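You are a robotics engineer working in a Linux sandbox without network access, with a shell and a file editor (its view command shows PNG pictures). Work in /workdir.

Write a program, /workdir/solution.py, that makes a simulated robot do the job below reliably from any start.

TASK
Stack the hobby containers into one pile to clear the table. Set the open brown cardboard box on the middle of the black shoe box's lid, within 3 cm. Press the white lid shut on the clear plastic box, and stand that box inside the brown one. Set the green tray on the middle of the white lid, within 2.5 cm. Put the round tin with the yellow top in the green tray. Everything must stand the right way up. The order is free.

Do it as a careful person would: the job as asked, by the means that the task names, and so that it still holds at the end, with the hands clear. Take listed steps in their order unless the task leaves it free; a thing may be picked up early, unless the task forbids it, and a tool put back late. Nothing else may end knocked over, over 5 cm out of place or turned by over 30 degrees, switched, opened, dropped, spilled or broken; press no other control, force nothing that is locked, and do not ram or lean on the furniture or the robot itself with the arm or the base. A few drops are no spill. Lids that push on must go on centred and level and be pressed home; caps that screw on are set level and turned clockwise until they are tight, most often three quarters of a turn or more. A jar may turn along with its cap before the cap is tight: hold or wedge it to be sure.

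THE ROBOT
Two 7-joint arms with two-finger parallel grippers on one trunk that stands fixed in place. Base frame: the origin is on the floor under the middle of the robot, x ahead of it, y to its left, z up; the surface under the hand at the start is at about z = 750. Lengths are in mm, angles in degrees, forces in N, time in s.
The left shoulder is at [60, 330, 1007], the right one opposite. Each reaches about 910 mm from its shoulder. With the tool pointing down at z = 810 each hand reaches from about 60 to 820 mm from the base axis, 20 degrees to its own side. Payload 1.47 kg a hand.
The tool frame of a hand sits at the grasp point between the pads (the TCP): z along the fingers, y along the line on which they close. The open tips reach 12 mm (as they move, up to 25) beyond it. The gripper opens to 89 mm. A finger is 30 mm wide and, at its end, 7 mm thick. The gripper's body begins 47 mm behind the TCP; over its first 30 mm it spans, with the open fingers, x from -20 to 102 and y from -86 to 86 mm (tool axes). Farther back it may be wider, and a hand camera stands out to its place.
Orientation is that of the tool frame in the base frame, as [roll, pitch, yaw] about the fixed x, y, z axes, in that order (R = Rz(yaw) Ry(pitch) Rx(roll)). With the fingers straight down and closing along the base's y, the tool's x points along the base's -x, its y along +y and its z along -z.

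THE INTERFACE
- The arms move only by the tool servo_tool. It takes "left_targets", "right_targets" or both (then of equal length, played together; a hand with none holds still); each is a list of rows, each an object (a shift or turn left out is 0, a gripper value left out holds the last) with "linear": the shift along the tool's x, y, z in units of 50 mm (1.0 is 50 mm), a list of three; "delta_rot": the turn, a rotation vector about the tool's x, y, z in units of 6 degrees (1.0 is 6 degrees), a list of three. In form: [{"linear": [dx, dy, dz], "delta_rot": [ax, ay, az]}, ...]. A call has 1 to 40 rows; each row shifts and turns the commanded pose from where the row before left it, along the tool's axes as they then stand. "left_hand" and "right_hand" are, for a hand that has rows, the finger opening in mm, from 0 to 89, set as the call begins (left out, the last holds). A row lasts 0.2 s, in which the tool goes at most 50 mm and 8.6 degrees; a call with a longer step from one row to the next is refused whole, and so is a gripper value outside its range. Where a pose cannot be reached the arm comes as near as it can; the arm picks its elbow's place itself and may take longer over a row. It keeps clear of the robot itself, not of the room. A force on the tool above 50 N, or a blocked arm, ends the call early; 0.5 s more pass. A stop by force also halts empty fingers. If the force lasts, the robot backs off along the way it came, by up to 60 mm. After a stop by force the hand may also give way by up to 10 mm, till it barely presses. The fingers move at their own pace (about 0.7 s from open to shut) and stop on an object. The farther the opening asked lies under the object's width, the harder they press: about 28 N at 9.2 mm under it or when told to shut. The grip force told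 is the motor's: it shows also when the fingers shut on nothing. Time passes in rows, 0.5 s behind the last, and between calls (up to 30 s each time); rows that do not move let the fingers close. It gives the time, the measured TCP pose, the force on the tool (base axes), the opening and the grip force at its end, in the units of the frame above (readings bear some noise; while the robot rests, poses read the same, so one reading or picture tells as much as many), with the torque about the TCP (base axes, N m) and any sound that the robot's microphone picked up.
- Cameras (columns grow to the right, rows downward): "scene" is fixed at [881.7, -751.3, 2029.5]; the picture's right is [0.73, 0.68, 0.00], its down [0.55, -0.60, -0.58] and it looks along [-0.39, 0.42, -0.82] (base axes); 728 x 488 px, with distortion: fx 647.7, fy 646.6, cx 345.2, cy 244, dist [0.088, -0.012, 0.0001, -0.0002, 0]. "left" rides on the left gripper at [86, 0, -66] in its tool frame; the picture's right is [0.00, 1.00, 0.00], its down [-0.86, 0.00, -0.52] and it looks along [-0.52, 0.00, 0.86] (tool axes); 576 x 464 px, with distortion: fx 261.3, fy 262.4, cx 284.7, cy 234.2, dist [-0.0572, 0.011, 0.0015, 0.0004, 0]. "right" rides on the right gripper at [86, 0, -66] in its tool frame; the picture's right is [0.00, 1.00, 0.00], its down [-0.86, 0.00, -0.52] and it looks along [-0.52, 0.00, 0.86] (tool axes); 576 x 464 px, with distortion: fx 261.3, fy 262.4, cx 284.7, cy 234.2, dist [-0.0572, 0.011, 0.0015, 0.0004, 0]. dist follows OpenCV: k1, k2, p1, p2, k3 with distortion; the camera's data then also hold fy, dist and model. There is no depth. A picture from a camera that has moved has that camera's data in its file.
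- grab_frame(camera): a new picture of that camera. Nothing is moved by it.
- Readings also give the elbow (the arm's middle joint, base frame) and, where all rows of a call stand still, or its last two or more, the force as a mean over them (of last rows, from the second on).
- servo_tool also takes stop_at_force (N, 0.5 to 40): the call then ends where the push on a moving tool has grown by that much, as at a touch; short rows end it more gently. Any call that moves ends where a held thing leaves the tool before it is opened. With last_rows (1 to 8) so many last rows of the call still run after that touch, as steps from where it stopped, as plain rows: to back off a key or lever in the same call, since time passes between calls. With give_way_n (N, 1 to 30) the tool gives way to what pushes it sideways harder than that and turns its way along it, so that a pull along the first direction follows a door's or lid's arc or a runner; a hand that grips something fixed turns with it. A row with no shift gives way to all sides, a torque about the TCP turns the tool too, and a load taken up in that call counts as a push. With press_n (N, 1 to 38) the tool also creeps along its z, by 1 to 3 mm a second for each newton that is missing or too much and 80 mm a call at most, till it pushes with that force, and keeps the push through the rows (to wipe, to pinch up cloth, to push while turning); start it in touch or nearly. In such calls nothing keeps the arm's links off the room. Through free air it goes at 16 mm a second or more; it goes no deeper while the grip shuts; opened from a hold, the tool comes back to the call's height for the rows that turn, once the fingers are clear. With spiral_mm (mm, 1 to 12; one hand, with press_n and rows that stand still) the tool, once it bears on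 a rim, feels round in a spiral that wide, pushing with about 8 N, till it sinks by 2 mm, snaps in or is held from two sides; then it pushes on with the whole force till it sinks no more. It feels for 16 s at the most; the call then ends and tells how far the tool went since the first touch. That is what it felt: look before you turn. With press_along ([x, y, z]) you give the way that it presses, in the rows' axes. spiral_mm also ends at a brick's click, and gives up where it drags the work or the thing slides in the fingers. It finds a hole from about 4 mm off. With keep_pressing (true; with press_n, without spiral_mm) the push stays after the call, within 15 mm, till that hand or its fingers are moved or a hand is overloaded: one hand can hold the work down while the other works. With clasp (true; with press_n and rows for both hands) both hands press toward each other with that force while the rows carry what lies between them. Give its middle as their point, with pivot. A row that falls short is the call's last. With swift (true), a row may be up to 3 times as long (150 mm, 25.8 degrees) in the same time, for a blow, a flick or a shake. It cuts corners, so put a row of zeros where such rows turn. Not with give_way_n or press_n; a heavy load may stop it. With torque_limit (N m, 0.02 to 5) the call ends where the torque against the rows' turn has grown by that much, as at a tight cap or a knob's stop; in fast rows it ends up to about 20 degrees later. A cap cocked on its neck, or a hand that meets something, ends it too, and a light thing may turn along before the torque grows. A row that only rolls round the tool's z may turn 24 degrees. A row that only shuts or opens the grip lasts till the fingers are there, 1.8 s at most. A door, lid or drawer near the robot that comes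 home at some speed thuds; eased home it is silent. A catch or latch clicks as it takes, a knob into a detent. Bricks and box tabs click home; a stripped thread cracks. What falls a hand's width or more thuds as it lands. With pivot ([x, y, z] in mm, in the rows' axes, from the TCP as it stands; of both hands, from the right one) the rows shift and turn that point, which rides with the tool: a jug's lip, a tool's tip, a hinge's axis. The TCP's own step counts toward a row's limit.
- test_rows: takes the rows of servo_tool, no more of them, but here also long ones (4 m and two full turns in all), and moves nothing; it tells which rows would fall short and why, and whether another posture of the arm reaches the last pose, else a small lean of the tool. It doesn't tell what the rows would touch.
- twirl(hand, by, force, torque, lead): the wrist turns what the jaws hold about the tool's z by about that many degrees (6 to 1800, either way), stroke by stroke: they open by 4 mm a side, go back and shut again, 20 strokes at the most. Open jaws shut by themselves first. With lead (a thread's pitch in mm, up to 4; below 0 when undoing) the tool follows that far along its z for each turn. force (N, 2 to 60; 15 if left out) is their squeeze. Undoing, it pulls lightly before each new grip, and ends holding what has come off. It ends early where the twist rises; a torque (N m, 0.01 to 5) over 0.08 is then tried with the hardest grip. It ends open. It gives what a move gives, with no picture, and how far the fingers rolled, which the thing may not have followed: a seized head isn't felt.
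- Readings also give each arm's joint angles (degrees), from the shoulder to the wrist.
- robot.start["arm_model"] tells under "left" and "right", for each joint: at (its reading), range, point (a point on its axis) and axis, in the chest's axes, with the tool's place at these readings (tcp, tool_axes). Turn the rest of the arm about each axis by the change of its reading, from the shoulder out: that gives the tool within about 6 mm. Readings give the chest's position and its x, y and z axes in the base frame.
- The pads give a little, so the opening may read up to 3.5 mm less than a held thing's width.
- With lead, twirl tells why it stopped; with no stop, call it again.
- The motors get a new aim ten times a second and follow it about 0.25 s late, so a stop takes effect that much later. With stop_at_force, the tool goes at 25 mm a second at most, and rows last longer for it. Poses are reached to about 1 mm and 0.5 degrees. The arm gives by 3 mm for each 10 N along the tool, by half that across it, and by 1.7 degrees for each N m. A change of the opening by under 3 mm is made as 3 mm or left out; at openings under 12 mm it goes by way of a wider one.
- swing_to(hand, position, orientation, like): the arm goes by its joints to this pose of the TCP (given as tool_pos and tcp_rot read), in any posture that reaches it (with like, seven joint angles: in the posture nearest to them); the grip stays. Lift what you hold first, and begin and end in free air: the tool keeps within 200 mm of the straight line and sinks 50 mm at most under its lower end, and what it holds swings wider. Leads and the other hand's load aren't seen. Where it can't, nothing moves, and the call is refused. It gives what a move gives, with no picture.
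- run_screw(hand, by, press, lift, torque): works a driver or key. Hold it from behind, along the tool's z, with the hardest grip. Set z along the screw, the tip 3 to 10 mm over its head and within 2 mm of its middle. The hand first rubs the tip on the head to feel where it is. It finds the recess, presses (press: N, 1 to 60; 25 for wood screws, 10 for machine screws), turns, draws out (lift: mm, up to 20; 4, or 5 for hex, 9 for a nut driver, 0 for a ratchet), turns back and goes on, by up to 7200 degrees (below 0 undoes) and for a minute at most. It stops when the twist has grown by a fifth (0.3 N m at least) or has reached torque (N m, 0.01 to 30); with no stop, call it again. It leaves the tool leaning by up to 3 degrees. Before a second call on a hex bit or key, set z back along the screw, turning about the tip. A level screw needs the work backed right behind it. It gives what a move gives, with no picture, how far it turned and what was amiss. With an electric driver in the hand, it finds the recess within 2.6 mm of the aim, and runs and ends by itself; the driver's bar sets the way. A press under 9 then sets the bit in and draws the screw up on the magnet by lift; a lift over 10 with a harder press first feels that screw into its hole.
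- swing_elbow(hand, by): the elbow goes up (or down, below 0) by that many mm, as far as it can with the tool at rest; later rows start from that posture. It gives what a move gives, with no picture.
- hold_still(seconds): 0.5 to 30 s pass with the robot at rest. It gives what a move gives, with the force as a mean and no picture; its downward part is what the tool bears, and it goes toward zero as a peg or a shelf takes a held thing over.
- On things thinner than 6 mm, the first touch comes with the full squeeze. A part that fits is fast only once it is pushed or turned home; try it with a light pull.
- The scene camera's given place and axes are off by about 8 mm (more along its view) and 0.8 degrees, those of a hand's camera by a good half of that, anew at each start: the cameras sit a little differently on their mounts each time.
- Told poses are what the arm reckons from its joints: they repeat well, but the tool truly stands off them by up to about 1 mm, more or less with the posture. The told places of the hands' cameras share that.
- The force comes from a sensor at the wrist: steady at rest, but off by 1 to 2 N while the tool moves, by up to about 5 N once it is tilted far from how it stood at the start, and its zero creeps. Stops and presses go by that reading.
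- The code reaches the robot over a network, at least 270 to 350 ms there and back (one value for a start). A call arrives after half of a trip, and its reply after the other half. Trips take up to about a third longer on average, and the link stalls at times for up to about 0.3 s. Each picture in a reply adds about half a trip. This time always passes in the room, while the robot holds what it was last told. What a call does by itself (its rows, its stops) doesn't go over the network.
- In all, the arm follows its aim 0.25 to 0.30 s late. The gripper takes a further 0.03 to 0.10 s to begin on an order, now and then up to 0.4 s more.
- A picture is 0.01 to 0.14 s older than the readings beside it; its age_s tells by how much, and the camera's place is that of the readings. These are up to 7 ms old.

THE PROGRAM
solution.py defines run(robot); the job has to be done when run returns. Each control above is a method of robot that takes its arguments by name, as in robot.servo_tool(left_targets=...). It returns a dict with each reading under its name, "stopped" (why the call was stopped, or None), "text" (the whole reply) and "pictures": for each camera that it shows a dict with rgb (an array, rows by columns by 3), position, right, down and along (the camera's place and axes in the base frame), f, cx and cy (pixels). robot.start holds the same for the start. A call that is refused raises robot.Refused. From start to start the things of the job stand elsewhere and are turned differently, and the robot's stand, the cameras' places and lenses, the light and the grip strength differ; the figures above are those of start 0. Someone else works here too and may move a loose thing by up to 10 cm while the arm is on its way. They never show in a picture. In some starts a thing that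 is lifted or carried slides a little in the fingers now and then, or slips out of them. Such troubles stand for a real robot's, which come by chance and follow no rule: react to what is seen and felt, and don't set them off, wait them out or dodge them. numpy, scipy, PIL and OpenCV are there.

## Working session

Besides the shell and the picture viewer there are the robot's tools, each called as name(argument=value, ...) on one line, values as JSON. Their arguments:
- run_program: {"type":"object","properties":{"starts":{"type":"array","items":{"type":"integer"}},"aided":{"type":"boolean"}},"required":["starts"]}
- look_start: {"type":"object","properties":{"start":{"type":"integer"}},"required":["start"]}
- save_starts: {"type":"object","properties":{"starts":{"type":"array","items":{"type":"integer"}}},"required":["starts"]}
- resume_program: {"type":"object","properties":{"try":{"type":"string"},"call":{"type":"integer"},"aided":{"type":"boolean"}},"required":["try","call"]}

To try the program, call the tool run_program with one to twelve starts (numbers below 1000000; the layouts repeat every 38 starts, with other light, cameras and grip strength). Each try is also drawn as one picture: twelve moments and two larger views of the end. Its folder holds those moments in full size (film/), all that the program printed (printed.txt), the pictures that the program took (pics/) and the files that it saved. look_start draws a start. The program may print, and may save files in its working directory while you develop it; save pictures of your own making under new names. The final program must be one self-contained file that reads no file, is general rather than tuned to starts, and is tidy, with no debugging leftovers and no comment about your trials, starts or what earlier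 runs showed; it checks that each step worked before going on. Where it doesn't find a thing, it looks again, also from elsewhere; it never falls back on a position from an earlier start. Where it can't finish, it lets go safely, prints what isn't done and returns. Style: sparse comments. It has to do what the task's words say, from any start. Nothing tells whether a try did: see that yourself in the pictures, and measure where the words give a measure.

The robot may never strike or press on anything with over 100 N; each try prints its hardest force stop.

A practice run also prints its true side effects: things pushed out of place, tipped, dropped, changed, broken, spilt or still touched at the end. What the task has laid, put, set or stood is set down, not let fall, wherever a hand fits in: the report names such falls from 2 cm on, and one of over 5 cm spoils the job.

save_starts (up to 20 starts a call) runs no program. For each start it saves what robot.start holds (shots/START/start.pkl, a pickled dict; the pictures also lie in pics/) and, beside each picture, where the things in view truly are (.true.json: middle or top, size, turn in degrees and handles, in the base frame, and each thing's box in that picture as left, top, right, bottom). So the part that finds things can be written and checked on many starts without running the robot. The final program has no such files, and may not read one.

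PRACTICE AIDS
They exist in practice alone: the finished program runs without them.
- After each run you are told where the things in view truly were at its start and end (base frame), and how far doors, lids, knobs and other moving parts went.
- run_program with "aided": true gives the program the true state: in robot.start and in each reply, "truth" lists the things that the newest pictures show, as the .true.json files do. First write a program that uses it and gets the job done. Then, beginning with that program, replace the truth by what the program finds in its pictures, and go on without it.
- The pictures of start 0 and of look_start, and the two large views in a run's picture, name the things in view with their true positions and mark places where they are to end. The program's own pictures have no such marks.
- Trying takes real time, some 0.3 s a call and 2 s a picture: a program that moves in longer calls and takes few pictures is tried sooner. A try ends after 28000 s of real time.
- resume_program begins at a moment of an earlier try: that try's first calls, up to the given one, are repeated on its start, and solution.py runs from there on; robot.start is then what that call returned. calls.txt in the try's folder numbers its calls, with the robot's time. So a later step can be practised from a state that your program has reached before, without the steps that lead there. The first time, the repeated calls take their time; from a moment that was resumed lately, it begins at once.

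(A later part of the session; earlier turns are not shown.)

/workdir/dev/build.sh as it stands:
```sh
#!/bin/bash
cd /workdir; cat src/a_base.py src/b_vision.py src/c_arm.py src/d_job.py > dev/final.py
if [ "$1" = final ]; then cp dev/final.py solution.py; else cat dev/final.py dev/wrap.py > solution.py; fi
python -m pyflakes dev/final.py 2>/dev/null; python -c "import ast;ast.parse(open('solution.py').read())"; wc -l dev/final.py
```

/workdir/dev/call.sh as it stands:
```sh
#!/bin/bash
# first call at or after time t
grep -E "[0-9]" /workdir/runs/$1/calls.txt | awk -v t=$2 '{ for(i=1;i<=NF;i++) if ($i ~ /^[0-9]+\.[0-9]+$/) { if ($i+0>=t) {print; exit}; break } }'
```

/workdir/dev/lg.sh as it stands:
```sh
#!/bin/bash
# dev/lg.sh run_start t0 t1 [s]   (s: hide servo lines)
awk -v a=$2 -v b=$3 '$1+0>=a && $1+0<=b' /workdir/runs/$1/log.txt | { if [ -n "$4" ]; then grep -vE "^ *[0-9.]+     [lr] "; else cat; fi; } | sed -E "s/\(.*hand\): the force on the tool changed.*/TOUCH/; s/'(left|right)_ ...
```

View /workdir/runs/062_start22/film.png

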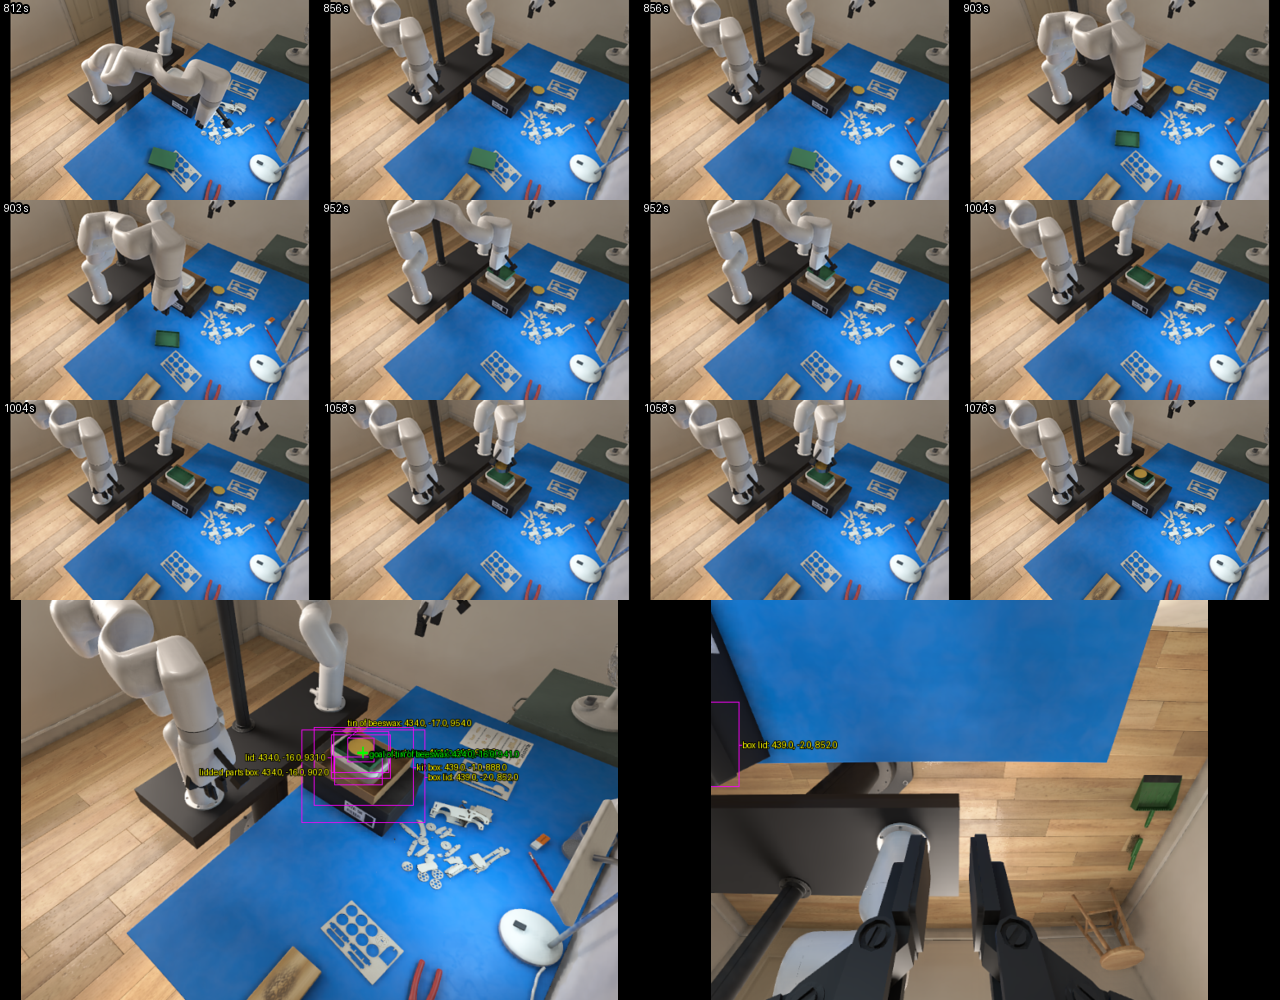

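```bash
cd /workdir && cp solution.py dev/last_resume.py && printf 'def run(robot):\n    robot.hold_still(seconds=1)\n' > solution.py; dev/lg.sh 041_start22 660 815 | grep -vE "FOLLOW|TRACK|SEE|SEARCH" | tail -62
```

```text
 667.0 SAY Trying again: the white lid slipped out.
 668.7 r 3 {h: 20.0} [461.5, -336.9, 833.5] [180.0, -0.2, 0.2] F [-0.46, 0.02, 0.14] w 19.9 
 670.8 r 6 [461.6, -336.7, 909.0] [180.0, -0.2, 0.2] F [-0.4, -0.2, -0.1] w 19.9 
 670.8 LETGO
 674.7 r 15 [471.6, -403.9, 1169.0] [-179.9, -0.1, -84.9] F [-0.4, 0.0, 0.0] w 19.9 
 678.5 r 12 [571.0, -284.2, 1170.0] [-180.0, 0.2, 5.2] F [-0.3, -0.3, 0.1] w 19.9 
 682.4 r 12 [451.7, -184.4, 1170.2] [180.0, 0.0, 95.1] F [-0.4, 0.0, 0.1] w 19.9 
 687.8 r 6 [459.9, -293.7, 1009.8] [-179.9, -0.2, 114.8] F [-0.4, -0.1, 0.2] w 19.9 
 692.2 r 15 [464.3, -294.8, 1010.4] [179.9, 0.0, 4.9] F [-0.5, 0.0, -0.1] w 19.9 
 696.6 r 15 [460.4, -298.3, 1010.4] [-180.0, 0.1, -105.2] F [-0.3, 0.0, 0.0] w 19.9 
 696.6 SURVEY white lid misses 0 [464.3, -294.7, 755.0] y-177.4 t3.2 ERR [-0.9, -0.2, 0.5] -0.4 (true t3)
 705.0 r 20 [440.2, -8.0, 1092.6] [179.8, -0.2, 40.3] F [-0.3, -0.3, -0.1] w 19.9 
 708.8 r 11 [466.1, -295.2, 938.1] [-180.0, 0.3, 5.0] F [-0.3, 0.0, 0.3] w 19.9 
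 708.8 PLAN white lid right [0.0, 42.5, 38.0] head 2.5 tilt 0.0
 711.6 r 7 {h: 26.0} [455.7, -337.6, 960.0] [179.9, -3.1, 2.5] F [-0.4, -0.2, 0.0] w 25.9 
 714.2 r 6 [463.5, -337.3, 811.7] [-180.0, -2.6, 3.0] F [-0.4, 0.0, 0.3] w 25.9 
 716.1 r 2 [463.3, -337.5, 811.8] [-179.7, -3.1, 2.4] F [-0.4, -0.1, 0.1] w 25.9 
 717.7 r 3 {'saf': 3} [463.6, -337.1, 801.0] [179.9, -3.4, 2.5] F [-0.2, -0.1, 0.1] w 25.9 
 720.0 r 9 {'saf': 2} [463.8, -337.4, 793.2] [179.9, -3.4, 3.0] F [-0.5, -0.1, 0.9] w 25.9 row 6 TOUCH
 722.3 r 4 {'press_n': 3, h: 0.0} [464.1, -337.2, 793.5] [180.0, -3.6, 3.0] F [-1.23, -0.17, 3.01] w 11.9 
 724.5 r 4 [464.6, -337.0, 803.8] [-179.9, -3.0, 2.9] F [-0.4, 0.0, -0.4] w 11.9 
 727.5 r 10 [462.1, -337.4, 1027.3] [179.9, -3.7, 3.0] F [-0.4, 0.0, -0.4] w 11.9 
 731.0 r 13 [447.5, 21.1, 1026.5] [179.8, -0.3, -1.7] F [-0.4, 0.0, -0.4] w 11.9 
 734.3 r 9 [444.0, -63.9, 1026.8] [-179.8, 0.0, -2.1] F [-0.4, 0.1, -0.3] w 11.9 
 736.8 r 8 {'saf': 4} [443.5, -63.3, 990.1] [-179.8, 0.1, -1.6] F [-0.3, -0.1, -0.2] w 11.9 
 740.2 r 17 {'saf': 1} [443.9, -63.6, 970.4] [-179.8, 0.1, -1.6] F [-0.3, 0.0, -0.2] w 11.9 row 12 TOUCH
 742.0 r 3 {h: 20.0} [443.9, -63.6, 970.4] [-179.8, 0.1, -1.6] F [-0.38, 0.08, 0.01] w 19.9 
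 743.7 r 4 [443.9, -63.9, 1007.8] [-179.8, 0.1, -1.6] F [-0.3, -0.2, -0.1] w 19.9 
 743.7 LETGO
 746.1 r 7 [448.4, -17.6, 1115.4] [179.8, 0.2, 38.5] F [-0.3, -0.1, 0.0] w 19.9 
 749.2 r 8 {h: 0.0} [555.1, -24.4, 991.9] [179.9, -0.1, 88.5] F [-0.4, 0.0, 0.3] w 0.0 
 751.9 r 9 {'saf': 3} [554.0, -23.0, 952.3] [179.9, -0.1, 88.0] F [-0.4, -0.1, 0.1] w 0.0 
 755.2 r 12 {'saf': 8} [531.5, -23.4, 953.0] [-179.8, 0.2, 88.5] F [0.1, 0.0, 0.2] w 0.0 
 757.3 r 6 [554.3, -24.4, 992.1] [179.9, -0.1, 88.4] F [-0.4, 0.0, 0.0] w 0.0 
 757.3 NUDGE (0, -1)
 759.8 r 8 [448.9, -18.6, 1113.2] [-180.0, 0.3, 38.5] F [-0.3, -0.2, -0.1] w 0.0 
 762.5 r 6 {h: 0.0} [433.9, -17.6, 995.8] [-179.7, -0.2, -2.3] F [-0.4, -0.1, 0.0] w 0.0 
 764.0 r 3 [435.0, -17.8, 975.6] [-180.0, 0.1, -2.3] F [-0.4, -0.1, 0.3] w 0.0 
 766.9 r 13 {'saf': 2} [434.3, -17.8, 961.6] [-180.0, 0.1, -2.3] F [-0.4, 0.0, 0.6] w 0.0 row 10 TOUCH
 766.9 LEVEL 4.7
 769.4 r 8 {'press_n': 20} [436.0, -16.5, 960.7] [-179.8, -0.3, -2.3] F [-3.14, -2.89, 17.32] w 0.0 
 771.9 r 8 {'press_n': 30} [437.3, -15.3, 959.8] [-179.7, -0.5, -2.3] F [-4.07, -3.78, 27.97] w 0.0 ['heard: snap']
 774.0 r 6 [433.6, -17.5, 972.7] [179.9, 0.0, -2.3] F [-0.2, -0.1, 0.0] w 0.0 
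 775.3 r 2 [434.2, -18.0, 973.7] [179.9, 0.0, -2.4] F [-0.3, 0.0, 0.0] w 0.0 
 777.9 r 12 {'saf': 2} [434.3, -17.9, 960.5] [179.9, 0.0, -2.4] F [-0.4, 0.0, 0.5] w 0.0 row 9 TOUCH
 777.9 LEVEL 3.6
 779.6 r 4 [433.7, -17.8, 996.1] [179.9, -0.1, -2.3] F [-0.4, -0.1, -0.2] w 0.0 
 781.9 r 7 [436.7, -16.4, 1106.3] [180.0, -0.3, 40.0] F [-0.4, 0.0, -0.1] w 0.0 
 786.9 r 17 [479.7, -480.2, 1199.3] [179.7, 0.1, -90.1] F [-0.4, -0.2, 0.1] w 0.0 
 792.3 r 18 [699.5, -207.1, 903.9] [179.7, -15.9, 11.1] F [-0.5, -0.1, 0.0] w 0.0 
 792.3 PLAN green tray right [-0.0, -43.5, 29.0] head -0.0 tilt 0.0
 795.9 r 11 {h: 26.0} [738.5, -252.9, 938.6] [180.0, 0.1, 0.0] F [-0.4, 0.2, -0.2] w 25.9 
 798.6 r 6 [739.1, -253.0, 807.3] [-179.6, -0.2, -0.4] F [-0.5, -0.2, -0.1] w 25.9 
 800.4 r 2 [737.8, -252.9, 808.0] [-179.9, 0.1, 0.1] F [-0.3, -0.1, -0.1] w 25.9 
 803.0 r 8 {'saf': 3} [738.6, -253.1, 779.6] [179.7, -0.2, 0.1] F [-0.5, -0.2, 0.4] w 25.9 
 805.1 r 3 {h: 0.0} [738.3, -253.2, 779.2] [179.7, -0.1, 0.1] F [-0.5, -0.13, 0.07] w 2.1 
 807.3 r 4 [738.8, -252.4, 791.0] [179.7, -0.2, 0.1] F [-0.5, -0.2, -0.5] w 2.1 
 810.1 r 10 [710.3, -257.0, 1015.1] [179.8, 0.1, 0.1] F [-0.5, -0.2, 0.1] w 0.0 row 10 (right hand): the held thing left the tool; the commanded ['heard: thud']
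 810.1 SAY Trying again: the green tray slipped out.
 811.9 r 3 {h: 20.0} [710.4, -257.0, 1015.0] [179.8, 0.2, 0.1] F [-0.41, -0.22, -0.05] w 19.9 
 814.3 r 7 [670.6, -260.8, 1090.7] [179.8, 0.2, 0.1] F [-0.4, -0.1, -0.1] w 19.9 
 814.3 LETGO
```

resume_program(try="041_start22", call=376, aided=true)

```text
start 22: the program ran to its end; ended at 816 s after 1 calls; force stops 0; side effects: parts tray tipped; parts tray was dropped, not set down; picture: runs/063_start22/film.png
truly, at the start (base frame, mm): kit box middle [417.0, 432.0, 768.0], turned -73.0 degrees; box lid middle [440.0, 0.0, 852.0], turned 0.0 degrees; lidded parts box middle [428.0, -557.0, 780.0], turned 111.0 degrees; kit box top [417.0, 432.0, 751.0], turned -73.0 degrees; parts tray middle [738.0, -208.0, 758.0], turned 0.0 degrees; lid middle [510.0, -230.0, 763.0], turned -90.0 degrees; tin of beeswax middle [610.0, 200.0, 762.0], turned -90.0 degrees; parts tray top [738.0, -208.0, 751.0], turned 0.0 degrees; shoe box middle [440.0, 0.0, 808.0], turned 0.0 degrees; side panel middle [735.0, 90.0, 807.0], turned 18.0 degrees; front bumper middle [643.0, -23.0, 751.0], turned -12.0 degrees; rear bumper middle [667.0, 10.0, 751.0], turned -49.0 degrees; hub disc middle [686.0, 33.0, 751.0], turned -25.0 degrees; windscreen frame middle [735.0, 118.0, 789.0], turned 108.0 degrees; steering wheel middle [738.0, 104.0, 771.0], turned 108.0 degrees; side panel middle [730.0, 106.0, 757.0], turned 18.0 degrees
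truly, at the end (base frame, mm): kit box middle [439.0, -1.0, 888.0], turned -90.0 degrees; box lid middle [439.0, -2.0, 852.0], turned 0.0 degrees; lidded parts box middle [434.0, -16.0, 902.0], turned 178.0 degrees; parts tray middle [626.0, -402.0, 760.0], turned 23.0 degrees; lid middle [434.0, -16.0, 931.0], turned 178.0 degrees; tin of beeswax middle [610.0, 200.0, 762.0], turned -90.0 degrees; parts tray top [626.0, -402.0, 767.0], turned 23.0 degrees; spoked wheel middle [704.0, -132.0, 751.0], turned 6.0 degrees; hub disc middle [765.0, -355.0, 751.0], turned -8.0 degrees; plywood sheet middle [725.0, -386.0, 751.0], turned -8.0 degrees; spoked wheel middle [753.0, -132.0, 751.0], turned 10.0 degrees; floor plate middle [747.0, -99.0, 754.0], turned -123.0 degrees; spoked wheel middle [789.0, -130.0, 751.0], turned -44.0 degrees; axle bar middle [683.0, -70.0, 751.0], turned -80.0 degrees; spoked wheel middle [779.0, -100.0, 751.0], turned -6.0 degrees; seat side middle [742.0, -76.0, 751.0], turned -68.0 degrees
```

```bash
cd /workdir && dev/call.sh 062_start22 990.5; dev/call.sh 062_start22 997.2; for d in 041_start3 041_start17 041_start22 041_start36 039_start36 039_start26 040_start26; do echo $d; grep -B1 "slipped out" runs/$d/log.txt | grep -v "^--" | paste - - | sed -E "s/\(.*hand\): the held.*commanded ?p?//; s/Trying again: the//" | tr -s ' \t' | cut -c1-175; done
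```

```text
460 990.5 s servo_tool
463 997.2 s servo_tool
041_start3
 181.6 r 10 [416.6, -180.5, 951.7] [-180.0, 3.4, -90.0] F [0.4, -0.4, -0.3] w 0.0 row 7 ['heard: thud']	 181.6 SAY white lid slipped out.
 243.9 r 13 [388.5, 88.3, 1024.9] [179.6, -0.4, 0.1] F [-0.2, -0.1, 0.0] w 0.0 row 13 ['heard: thud']	 243.9 SAY white lid slipped out.
 513.0 r 19 [393.2, 75.7, 1024.9] [179.2, -0.2, -0.8] F [0.3, -0.1, 0.2] w 0.0 row 18 	 513.0 SAY white lid slipped out.
 788.8 l 20 [362.9, 445.2, 1024.0] [-179.7, -2.4, 24.2] F [0.6, 0.1, -0.6] w 0.0 row 5 ['heard: thud']	 788.8 SAY white lid slipped out.
 851.8 l 10 [375.2, 446.6, 916.3] [-179.9, -3.3, 21.8] F [1.1, -0.6, -0.6] w 0.0 row 5 	 851.8 SAY white lid slipped out.
 916.6 l 10 [374.7, 475.9, 1025.2] [-180.0, -3.0, 23.8] F [0.8, 0.0, -0.6] w 0.0 row 10 ['heard: thud']	 916.6 SAY white lid slipped out.
1060.6 l 10 [391.1, 405.8, 909.4] [-179.7, -3.3, -19.2] F [0.5, 0.0, -0.3] w 0.0 row 5 	1060.6 SAY white lid slipped out.
041_start17
 198.7 l 13 [499.7, -127.7, 1028.0] [-179.8, 3.4, -88.7] F [0.4, 0.4, 0.3] w 0.0 row 1 ['heard: thud']	 198.7 SAY white lid slipped out.
 465.4 r 4 [348.2, -215.4, 842.2] [179.7, -3.8, 53.4] F [-0.4, 0.5, -0.2] w 0.0 row 4 	 465.4 SAY white lid slipped out.
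 528.0 r 11 [381.6, -108.7, 1024.6] [-180.0, -2.2, 31.0] F [-0.3, 0.6, 0.0] w 0.0 row 5 ['heard: thud']	 528.0 SAY white lid slipped out.
 683.0 r 23 [325.1, -251.7, 878.7] [-179.8, 42.8, -65.3] F [-0.3, 0.5, -0.1] w 0.0 row 19 	 683.0 SAY white lid slipped out.
 834.8 r 23 [395.3, 144.0, 1022.8] [179.1, -0.4, 0.2] F [-0.4, 0.5, -0.2] w 0.0 row 23 ['heard: thud']	 834.8 SAY white lid slipped out.
1402.0 r 10 [515.0, -391.7, 911.3] [-179.8, -0.2, 0.2] F [-0.6, -0.3, -0.9] w 0.0 row 5 	1402.0 SAY green tray slipped out.
1464.2 r 4 [510.1, -413.0, 802.7] [170.4, -0.2, 2.5] F [-0.6, 0.0, -1.0] w 0.0 row 4 	1464.2 SAY green tray slipped out.
041_start22
 181.2 r 4 [469.1, -231.4, 803.8] [179.8, 3.3, -89.6] F [-0.1, 0.1, -0.5] w 5.6 	 181.2 SAY white lid slipped out.
 241.0 r 10 [467.2, -231.9, 941.7] [-179.9, 3.5, -89.2] F [-0.2, 0.0, -0.4] w 0.0 row 6 	 241.0 SAY white lid slipped out.
 302.8 r 11 [437.2, 40.2, 1027.4] [179.9, -0.2, -0.5] F [-0.4, -0.3, -0.1] w 0.0 row 11 ['heard: thud']	 302.8 SAY white lid slipped out.
 378.3 l 8 [436.8, -12.7, 1026.4] [179.4, -0.4, -0.3] F [-0.1, 0.4, -0.2] w 0.0 row 5 	 378.3 SAY white lid slipped out.
 457.5 l 16 {'stop_at_force': 1} [442.0, 39.1, 979.0] [175.4, -2.9, -0.2] F [-0.4, -0.3, -0.1] w 0.0 row 11 (left hand): the force on the tool changed by as much as 	 457.5 SA
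 667.0 r 20 [461.6, -336.9, 833.4] [180.0, -0.1, 0.2] F [-0.4, 0.0, 0.2] w 0.0 row 20 ['heard: thud']	 667.0 SAY white lid slipped out.
 810.1 r 10 [710.3, -257.0, 1015.1] [179.8, 0.1, 0.1] F [-0.5, -0.2, 0.1] w 0.0 row 10 ['heard: thud']	 810.1 SAY green tray slipped out.
041_start36
 143.3 r 19 [405.4, -236.1, 984.8] [-174.1, 0.2, -66.3] F [-0.2, 0.1, -0.1] w 0.0 row 8 ['heard: thud']	 143.3 SAY clear box slipped out.
 209.8 r 5 [314.3, -282.8, 865.8] [179.9, 24.6, -53.5] F [0.1, -0.4, -0.5] w 49.7 row 4 	 209.8 SAY clear box slipped out.
 278.8 r 14 [463.6, -456.3, 863.3] [-116.1, 11.5, -7.7] F [0.1, 0.2, -0.4] w 49.7 row 14 	 278.8 SAY clear box slipped out.
 350.5 r 12 [432.7, -366.2, 851.5] [175.5, -0.2, 1.7] F [0.3, 0.6, -0.4] w 0.0 row 9 	 350.5 SAY clear box slipped out.
 465.2 l 11 [538.1, -118.2, 908.7] [179.4, 3.9, -90.4] F [0.2, -0.2, -0.1] w 0.0 row 5 	 465.2 SAY white lid slipped out.
 533.5 l 11 [554.0, -102.6, 919.9] [179.3, 3.4, -92.1] F [-0.2, -0.1, -0.4] w 0.0 row 6 	 533.5 SAY white lid slipped out.
 601.8 l 11 [552.8, -75.1, 1025.5] [179.7, 4.0, -91.0] F [-0.1, -0.2, -0.2] w 0.0 row 11 	 601.8 SAY white lid slipped out.
 835.4 r 11 [700.6, -183.2, 1013.8] [180.0, 0.0, 0.1] F [0.8, 0.6, -0.4] w 0.0 row 11 ['heard: thud']	 835.4 SAY green tray slipped out.
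039_start36
 276.4 l 10 [467.2, -130.5, 871.3] [-180.0, 3.8, -90.3] F [0.0, -0.1, -0.6] w 0.0 row 3 	 276.4 SAY white lid slipped out.
 431.8 r 13 [624.8, -116.4, 1012.7] [179.8, -0.1, 0.2] F [0.5, 0.4, -0.7] w 0.0 row 4 ['heard: thud']	 431.8 SAY green tray slipped out.
 535.2 l 11 [553.9, 309.6, 1019.0] [180.0, 0.3, 0.4] F [0.1, 0.0, -0.3] w 59.8 row 11 ['heard: thud']	 535.2 SAY round tin slipped out.
 599.9 l 13 [514.4, 250.8, 1018.6] [-180.0, -0.4, -34.8] F [-0.1, -0.6, -0.2] w 59.8 row 5 ['heard: thud']	 599.9 SAY round tin slipped out.
039_start26
 183.2 r 13 [445.1, 16.9, 1024.8] [179.7, 0.5, -25.1] F [-0.1, 0.1, -0.3] w 0.0 row 9 	 183.2 SAY white lid slipped out.
 260.5 l 25 [456.9, 398.8, 832.6] [179.9, -0.1, 0.0] F [0.3, 0.3, 0.4] w 0.0 row 25 	 260.5 SAY white lid slipped out.
 700.4 l 21 [438.2, 190.0, 1015.4] [179.3, -3.1, -1.3] F [0.2, -0.1, 0.2] w 0.0 row 4 	 700.4 SAY white lid slipped out.
040_start26
 137.5 r 9 [412.2, -502.5, 914.0] [-174.0, 0.2, -14.8] F [0.2, -0.3, -0.5] w 0.0 row 6 	 137.5 SAY clear box slipped out.
 203.7 r 18 [424.0, -356.6, 984.2] [-173.6, 0.1, -4.3] F [-0.1, -0.4, -0.2] w 0.0 row 5 ['heard: thud']	 203.7 SAY clear box slipped out.
 269.4 r 9 [477.6, -452.7, 985.5] [-173.8, -0.4, -100.2] F [0.1, -0.4, -0.6] w 0.0 row 9 	 269.4 SAY clear box slipped out.
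```

resume_program(try="062_start22", call=460, aided=true)

```text
start 22: the program ran to its end; ended at 992 s after 1 calls; force stops 0; side effects: wax tin is still touched; picture: runs/064_start22/film.png
truly, at the start (base frame, mm): kit box middle [417.0, 432.0, 768.0], turned -73.0 degrees; box lid middle [440.0, 0.0, 852.0], turned 0.0 degrees; lidded parts box middle [428.0, -557.0, 780.0], turned 111.0 degrees; kit box top [417.0, 432.0, 751.0], turned -73.0 degrees; parts tray middle [738.0, -208.0, 758.0], turned 0.0 degrees; lid middle [510.0, -230.0, 763.0], turned -90.0 degrees; tin of beeswax middle [610.0, 200.0, 762.0], turned -90.0 degrees; parts tray top [738.0, -208.0, 751.0], turned 0.0 degrees; shoe box middle [440.0, 0.0, 808.0], turned 0.0 degrees; side panel middle [735.0, 90.0, 807.0], turned 18.0 degrees; front bumper middle [643.0, -23.0, 751.0], turned -12.0 degrees; rear bumper middle [667.0, 10.0, 751.0], turned -49.0 degrees; hub disc middle [686.0, 33.0, 751.0], turned -25.0 degrees; windscreen frame middle [735.0, 118.0, 789.0], turned 108.0 degrees; steering wheel middle [738.0, 104.0, 771.0], turned 108.0 degrees; side panel middle [730.0, 106.0, 757.0], turned 18.0 degrees
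truly, at the end (base frame, mm): kit box middle [439.0, -1.0, 888.0], turned -90.0 degrees; box lid middle [439.0, -2.0, 852.0], turned 0.0 degrees; lidded parts box middle [434.0, -16.0, 902.0], turned 178.0 degrees; parts tray middle [433.0, -16.0, 948.0], turned -2.0 degrees; lid middle [434.0, -16.0, 931.0], turned 178.0 degrees; tin of beeswax middle [609.0, 199.0, 774.0], turned -90.0 degrees; parts tray top [433.0, -16.0, 941.0], turned -2.0 degrees; wing mirror middle [716.0, 189.0, 751.0], turned 40.0 degrees; side panel middle [730.0, 106.0, 757.0], turned 18.0 degrees; windscreen frame middle [735.0, 118.0, 789.0], turned 108.0 degrees; side panel middle [735.0, 90.0, 807.0], turned 18.0 degrees; belly plate middle [772.0, 173.0, 751.0], turned -78.0 degrees; spent plywood sheet middle [720.0, 325.0, 751.0], turned 7.0 degrees; boot lid middle [779.0, 179.0, 757.0], turned -74.0 degrees; bonnet middle [778.0, 168.0, 760.0], turned -89.0 degrees; roof panel middle [782.0, 171.0, 754.0], turned -58.0 degrees
```

resume_program(try="062_start22", call=463, aided=true)

```text
start 22: the program ran to its end; ended at 999 s after 1 calls; force stops 0; side effects: wax tin was dropped, not set down; picture: runs/065_start22/film.png
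truly, at the start (base frame, mm): kit box middle [417.0, 432.0, 768.0], turned -73.0 degrees; box lid middle [440.0, 0.0, 852.0], turned 0.0 degrees; lidded parts box middle [428.0, -557.0, 780.0], turned 111.0 degrees; kit box top [417.0, 432.0, 751.0], turned -73.0 degrees; parts tray middle [738.0, -208.0, 758.0], turned 0.0 degrees; lid middle [510.0, -230.0, 763.0], turned -90.0 degrees; tin of beeswax middle [610.0, 200.0, 762.0], turned -90.0 degrees; parts tray top [738.0, -208.0, 751.0], turned 0.0 degrees; shoe box middle [440.0, 0.0, 808.0], turned 0.0 degrees; side panel middle [735.0, 90.0, 807.0], turned 18.0 degrees; front bumper middle [643.0, -23.0, 751.0], turned -12.0 degrees; rear bumper middle [667.0, 10.0, 751.0], turned -49.0 degrees; hub disc middle [686.0, 33.0, 751.0], turned -25.0 degrees; windscreen frame middle [735.0, 118.0, 789.0], turned 108.0 degrees; steering wheel middle [738.0, 104.0, 771.0], turned 108.0 degrees; side panel middle [730.0, 106.0, 757.0], turned 18.0 degrees
truly, at the end (base frame, mm): kit box middle [439.0, -1.0, 888.0], turned -90.0 degrees; box lid middle [439.0, -2.0, 852.0], turned 0.0 degrees; lidded parts box middle [434.0, -16.0, 902.0], turned 178.0 degrees; parts tray middle [433.0, -16.0, 948.0], turned -2.0 degrees; lid middle [434.0, -16.0, 931.0], turned 178.0 degrees; tin of beeswax middle [609.0, 198.0, 762.0], turned -99.0 degrees; parts tray top [433.0, -16.0, 941.0], turned -2.0 degrees; side panel middle [735.0, 90.0, 807.0], turned 18.0 degrees; windscreen frame middle [735.0, 118.0, 789.0], turned 108.0 degrees; wing mirror middle [716.0, 189.0, 751.0], turned 40.0 degrees; bulkhead middle [758.0, 98.0, 780.0], turned 108.0 degrees; side panel middle [730.0, 106.0, 757.0], turned 18.0 degrees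; bonnet middle [778.0, 168.0, 760.0], turned -89.0 degrees; boot lid middle [779.0, 179.0, 757.0], turned -74.0 degrees; belly plate middle [772.0, 173.0, 751.0], turned -78.0 degrees; spent plywood sheet middle [720.0, 325.0, 751.0], turned 7.0 degrees
```

```bash
cd /workdir && cat dev/t16.py; echo ------; cat dev/t17.py; echo -----; python dev/t17.py 2>&1 | tail -70
```

```text
"""slides between take and put (from the truth), and slips, per thing"""
import sys; sys.path.insert(0,'/workdir/dev')
from ov import *
import glob,re,collections
SH={t.name:k for k,t in TH.items()}; out=collections.defaultdict(list)
for d in sorted(glob.glob('/workdir/runs/02[4-7]_*')+glob.glob('/workdir/runs/039_*')+glob.glob('/workdir/runs/04*')):
    try: L=open(d+'/log.txt').read()
    except: continue
    prone='slipped' in L; cur=None
    for l in L.split('\n'):
        m=re.search(r'TRACK (\d+) (take|put|pick|\w+) ([a-z ]+) [\d.]+ ',l)
        if m:
            D=pickle.load(open(glob.glob(d+'/s%03d_*'%int(m[1]))[0],'rb')); t={x['name']:x for x in D['truth']}.get(NAMES[m[3]])
            if not t: continue
            rel=(np.array(t['centre'])-D['p'])@D['R']
            if m[2]!='put': cur=(SH[m[3]],rel,t['tilt'])
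            elif cur: out[cur[0],prone].append('%.0f/%.0f'%((rel-cur[1])[2],t['tilt'])); cur=None
        elif 'slipped out' in l and cur: out[cur[0],prone].append('X'); cur=None
for k in sorted(out): v=out[k]; print(k,len(v),'slips',v.count('X'),' '.join(x for x in v if x!='X'))
------
import re,glob,collections
out=collections.defaultdict(list)
for f in sorted(glob.glob('runs/*/log.txt')):
    L=open(f).read().split('\n')
    for i,l in enumerate(L):
        m=re.search(r'SAY Trying again: the (.*) (slipped out|was DROPPED)',l)
        if not m: continue
        for k in L[i:i+80]:
            s=re.search(r'SURVEY (.*) misses \d+ (\[.*?\]) y\S+ t(\S+) .*true t(\d+)',k)
            if s and s[1]==m[1]:
                p=eval(s[2]); out[m[1],m[2][:3]].append((int(s[4]),round(p[2]),f[5:-8])); break
for k,v in out.items():
    print(k,len(v),'upright table',sum(t<10 and z<775 for t,z,_ in v),'upright high',sum(t<10 and z>=775 for t,z,_ in v),'other',[(t,z) for t,z,_ in v if t>=10])
-----
('brown box', 'sli') 2 upright table 2 upright high 0 other []
('green tray', 'sli') 10 upright table 9 upright high 0 other [(178, 754)]
('round tin', 'sli') 7 upright table 5 upright high 0 other [(180, 770), (180, 770)]
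('clear box', 'was') 4 upright table 1 upright high 1 other [(28, 811), (81, 813)]
('white lid', 'was') 3 upright table 0 upright high 0 other [(180, 770), (179, 772), (180, 770)]
('green tray', 'was') 3 upright table 2 upright high 0 other [(58, 925)]
('round tin', 'was') 4 upright table 1 upright high 0 other [(90, 895), (14, 947), (180, 804)]
('white lid', 'sli') 29 upright table 17 upright high 1 other [(16, 928), (64, 795), (15, 926), (180, 770), (174, 782), (180, 770), (180, 770), (16, 765), (51, 911), (157, 771), (180, 769)]
('clear box', 'sli') 8 upright table 4 upright high 0 other [(81, 784), (180, 812), (180, 811), (14, 758)]
```

```bash
cd /workdir && python dev/t16.py 2>&1 | tail -30
```

```text
('box', False) 16 slips 0 -0/0 -0/0 1/1 6/3 0/1 1/0 1/1 1/1 4/2 1/1 0/0 0/0 0/1 1/1 1/1 0/1
('box', True) 18 slips 1 1/0 0/1 14/7 0/0 0/1 8/4 0/0 -0/0 0/1 6/3 0/0 4/3 1/0 1/1 0/1 4/2 0/0
('lid', False) 16 slips 0 -0/1 0/0 1/1 1/1 0/0 -0/1 0/1 -0/1 2/1 -0/1 1/1 1/1 0/1 -2/2 1/1 0/0
('lid', True) 54 slips 35 3/2 0/1 -0/1 0/0 2/2 -0/1 0/1 -0/1 1/0 0/1 -0/0 2/2 0/1 -0/1 2/2 7/9 -0/1 -1/1 1/0
('tin', False) 15 slips 0 0/0 -0/0 -0/0 0/0 1/1 -1/1 -0/0 -0/0 2/0 -0/0 -1/0 0/0 -0/1 -0/0 -1/0
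('tin', True) 23 slips 9 0/0 1/0 -0/0 0/0 7/0 -0/0 0/0 -0/1 0/0 0/0 0/1 6/1 0/1 12/0
('tray', False) 15 slips 0 6/1 0/0 -0/0 0/0 -0/0 0/0 0/1 -0/0 5/4 0/1 -0/1 1/0 0/1 1/1 5/1
('tray', True) 35 slips 21 1/1 5/1 5/1 1/1 0/0 -1/0 7/2 6/8 0/1 4/1 1/1 6/1 -0/0 0/0
('tub', False) 16 slips 0 -1/1 -2/1 0/1 -2/2 1/2 0/1 1/1 -0/0 -0/0 0/0 -0/1 -0/1 -3/2 -2/2 -2/2 -1/1
('tub', True) 28 slips 12 -2/2 -1/1 0/0 0/0 -1/0 0/0 -0/1 -2/2 -2/2 -2/2 -3/1 0/0 1/1 0/1 3/1 -2/2
```

```bash
cd /workdir && dev/build.sh
```

```text
1452 dev/final.py
```

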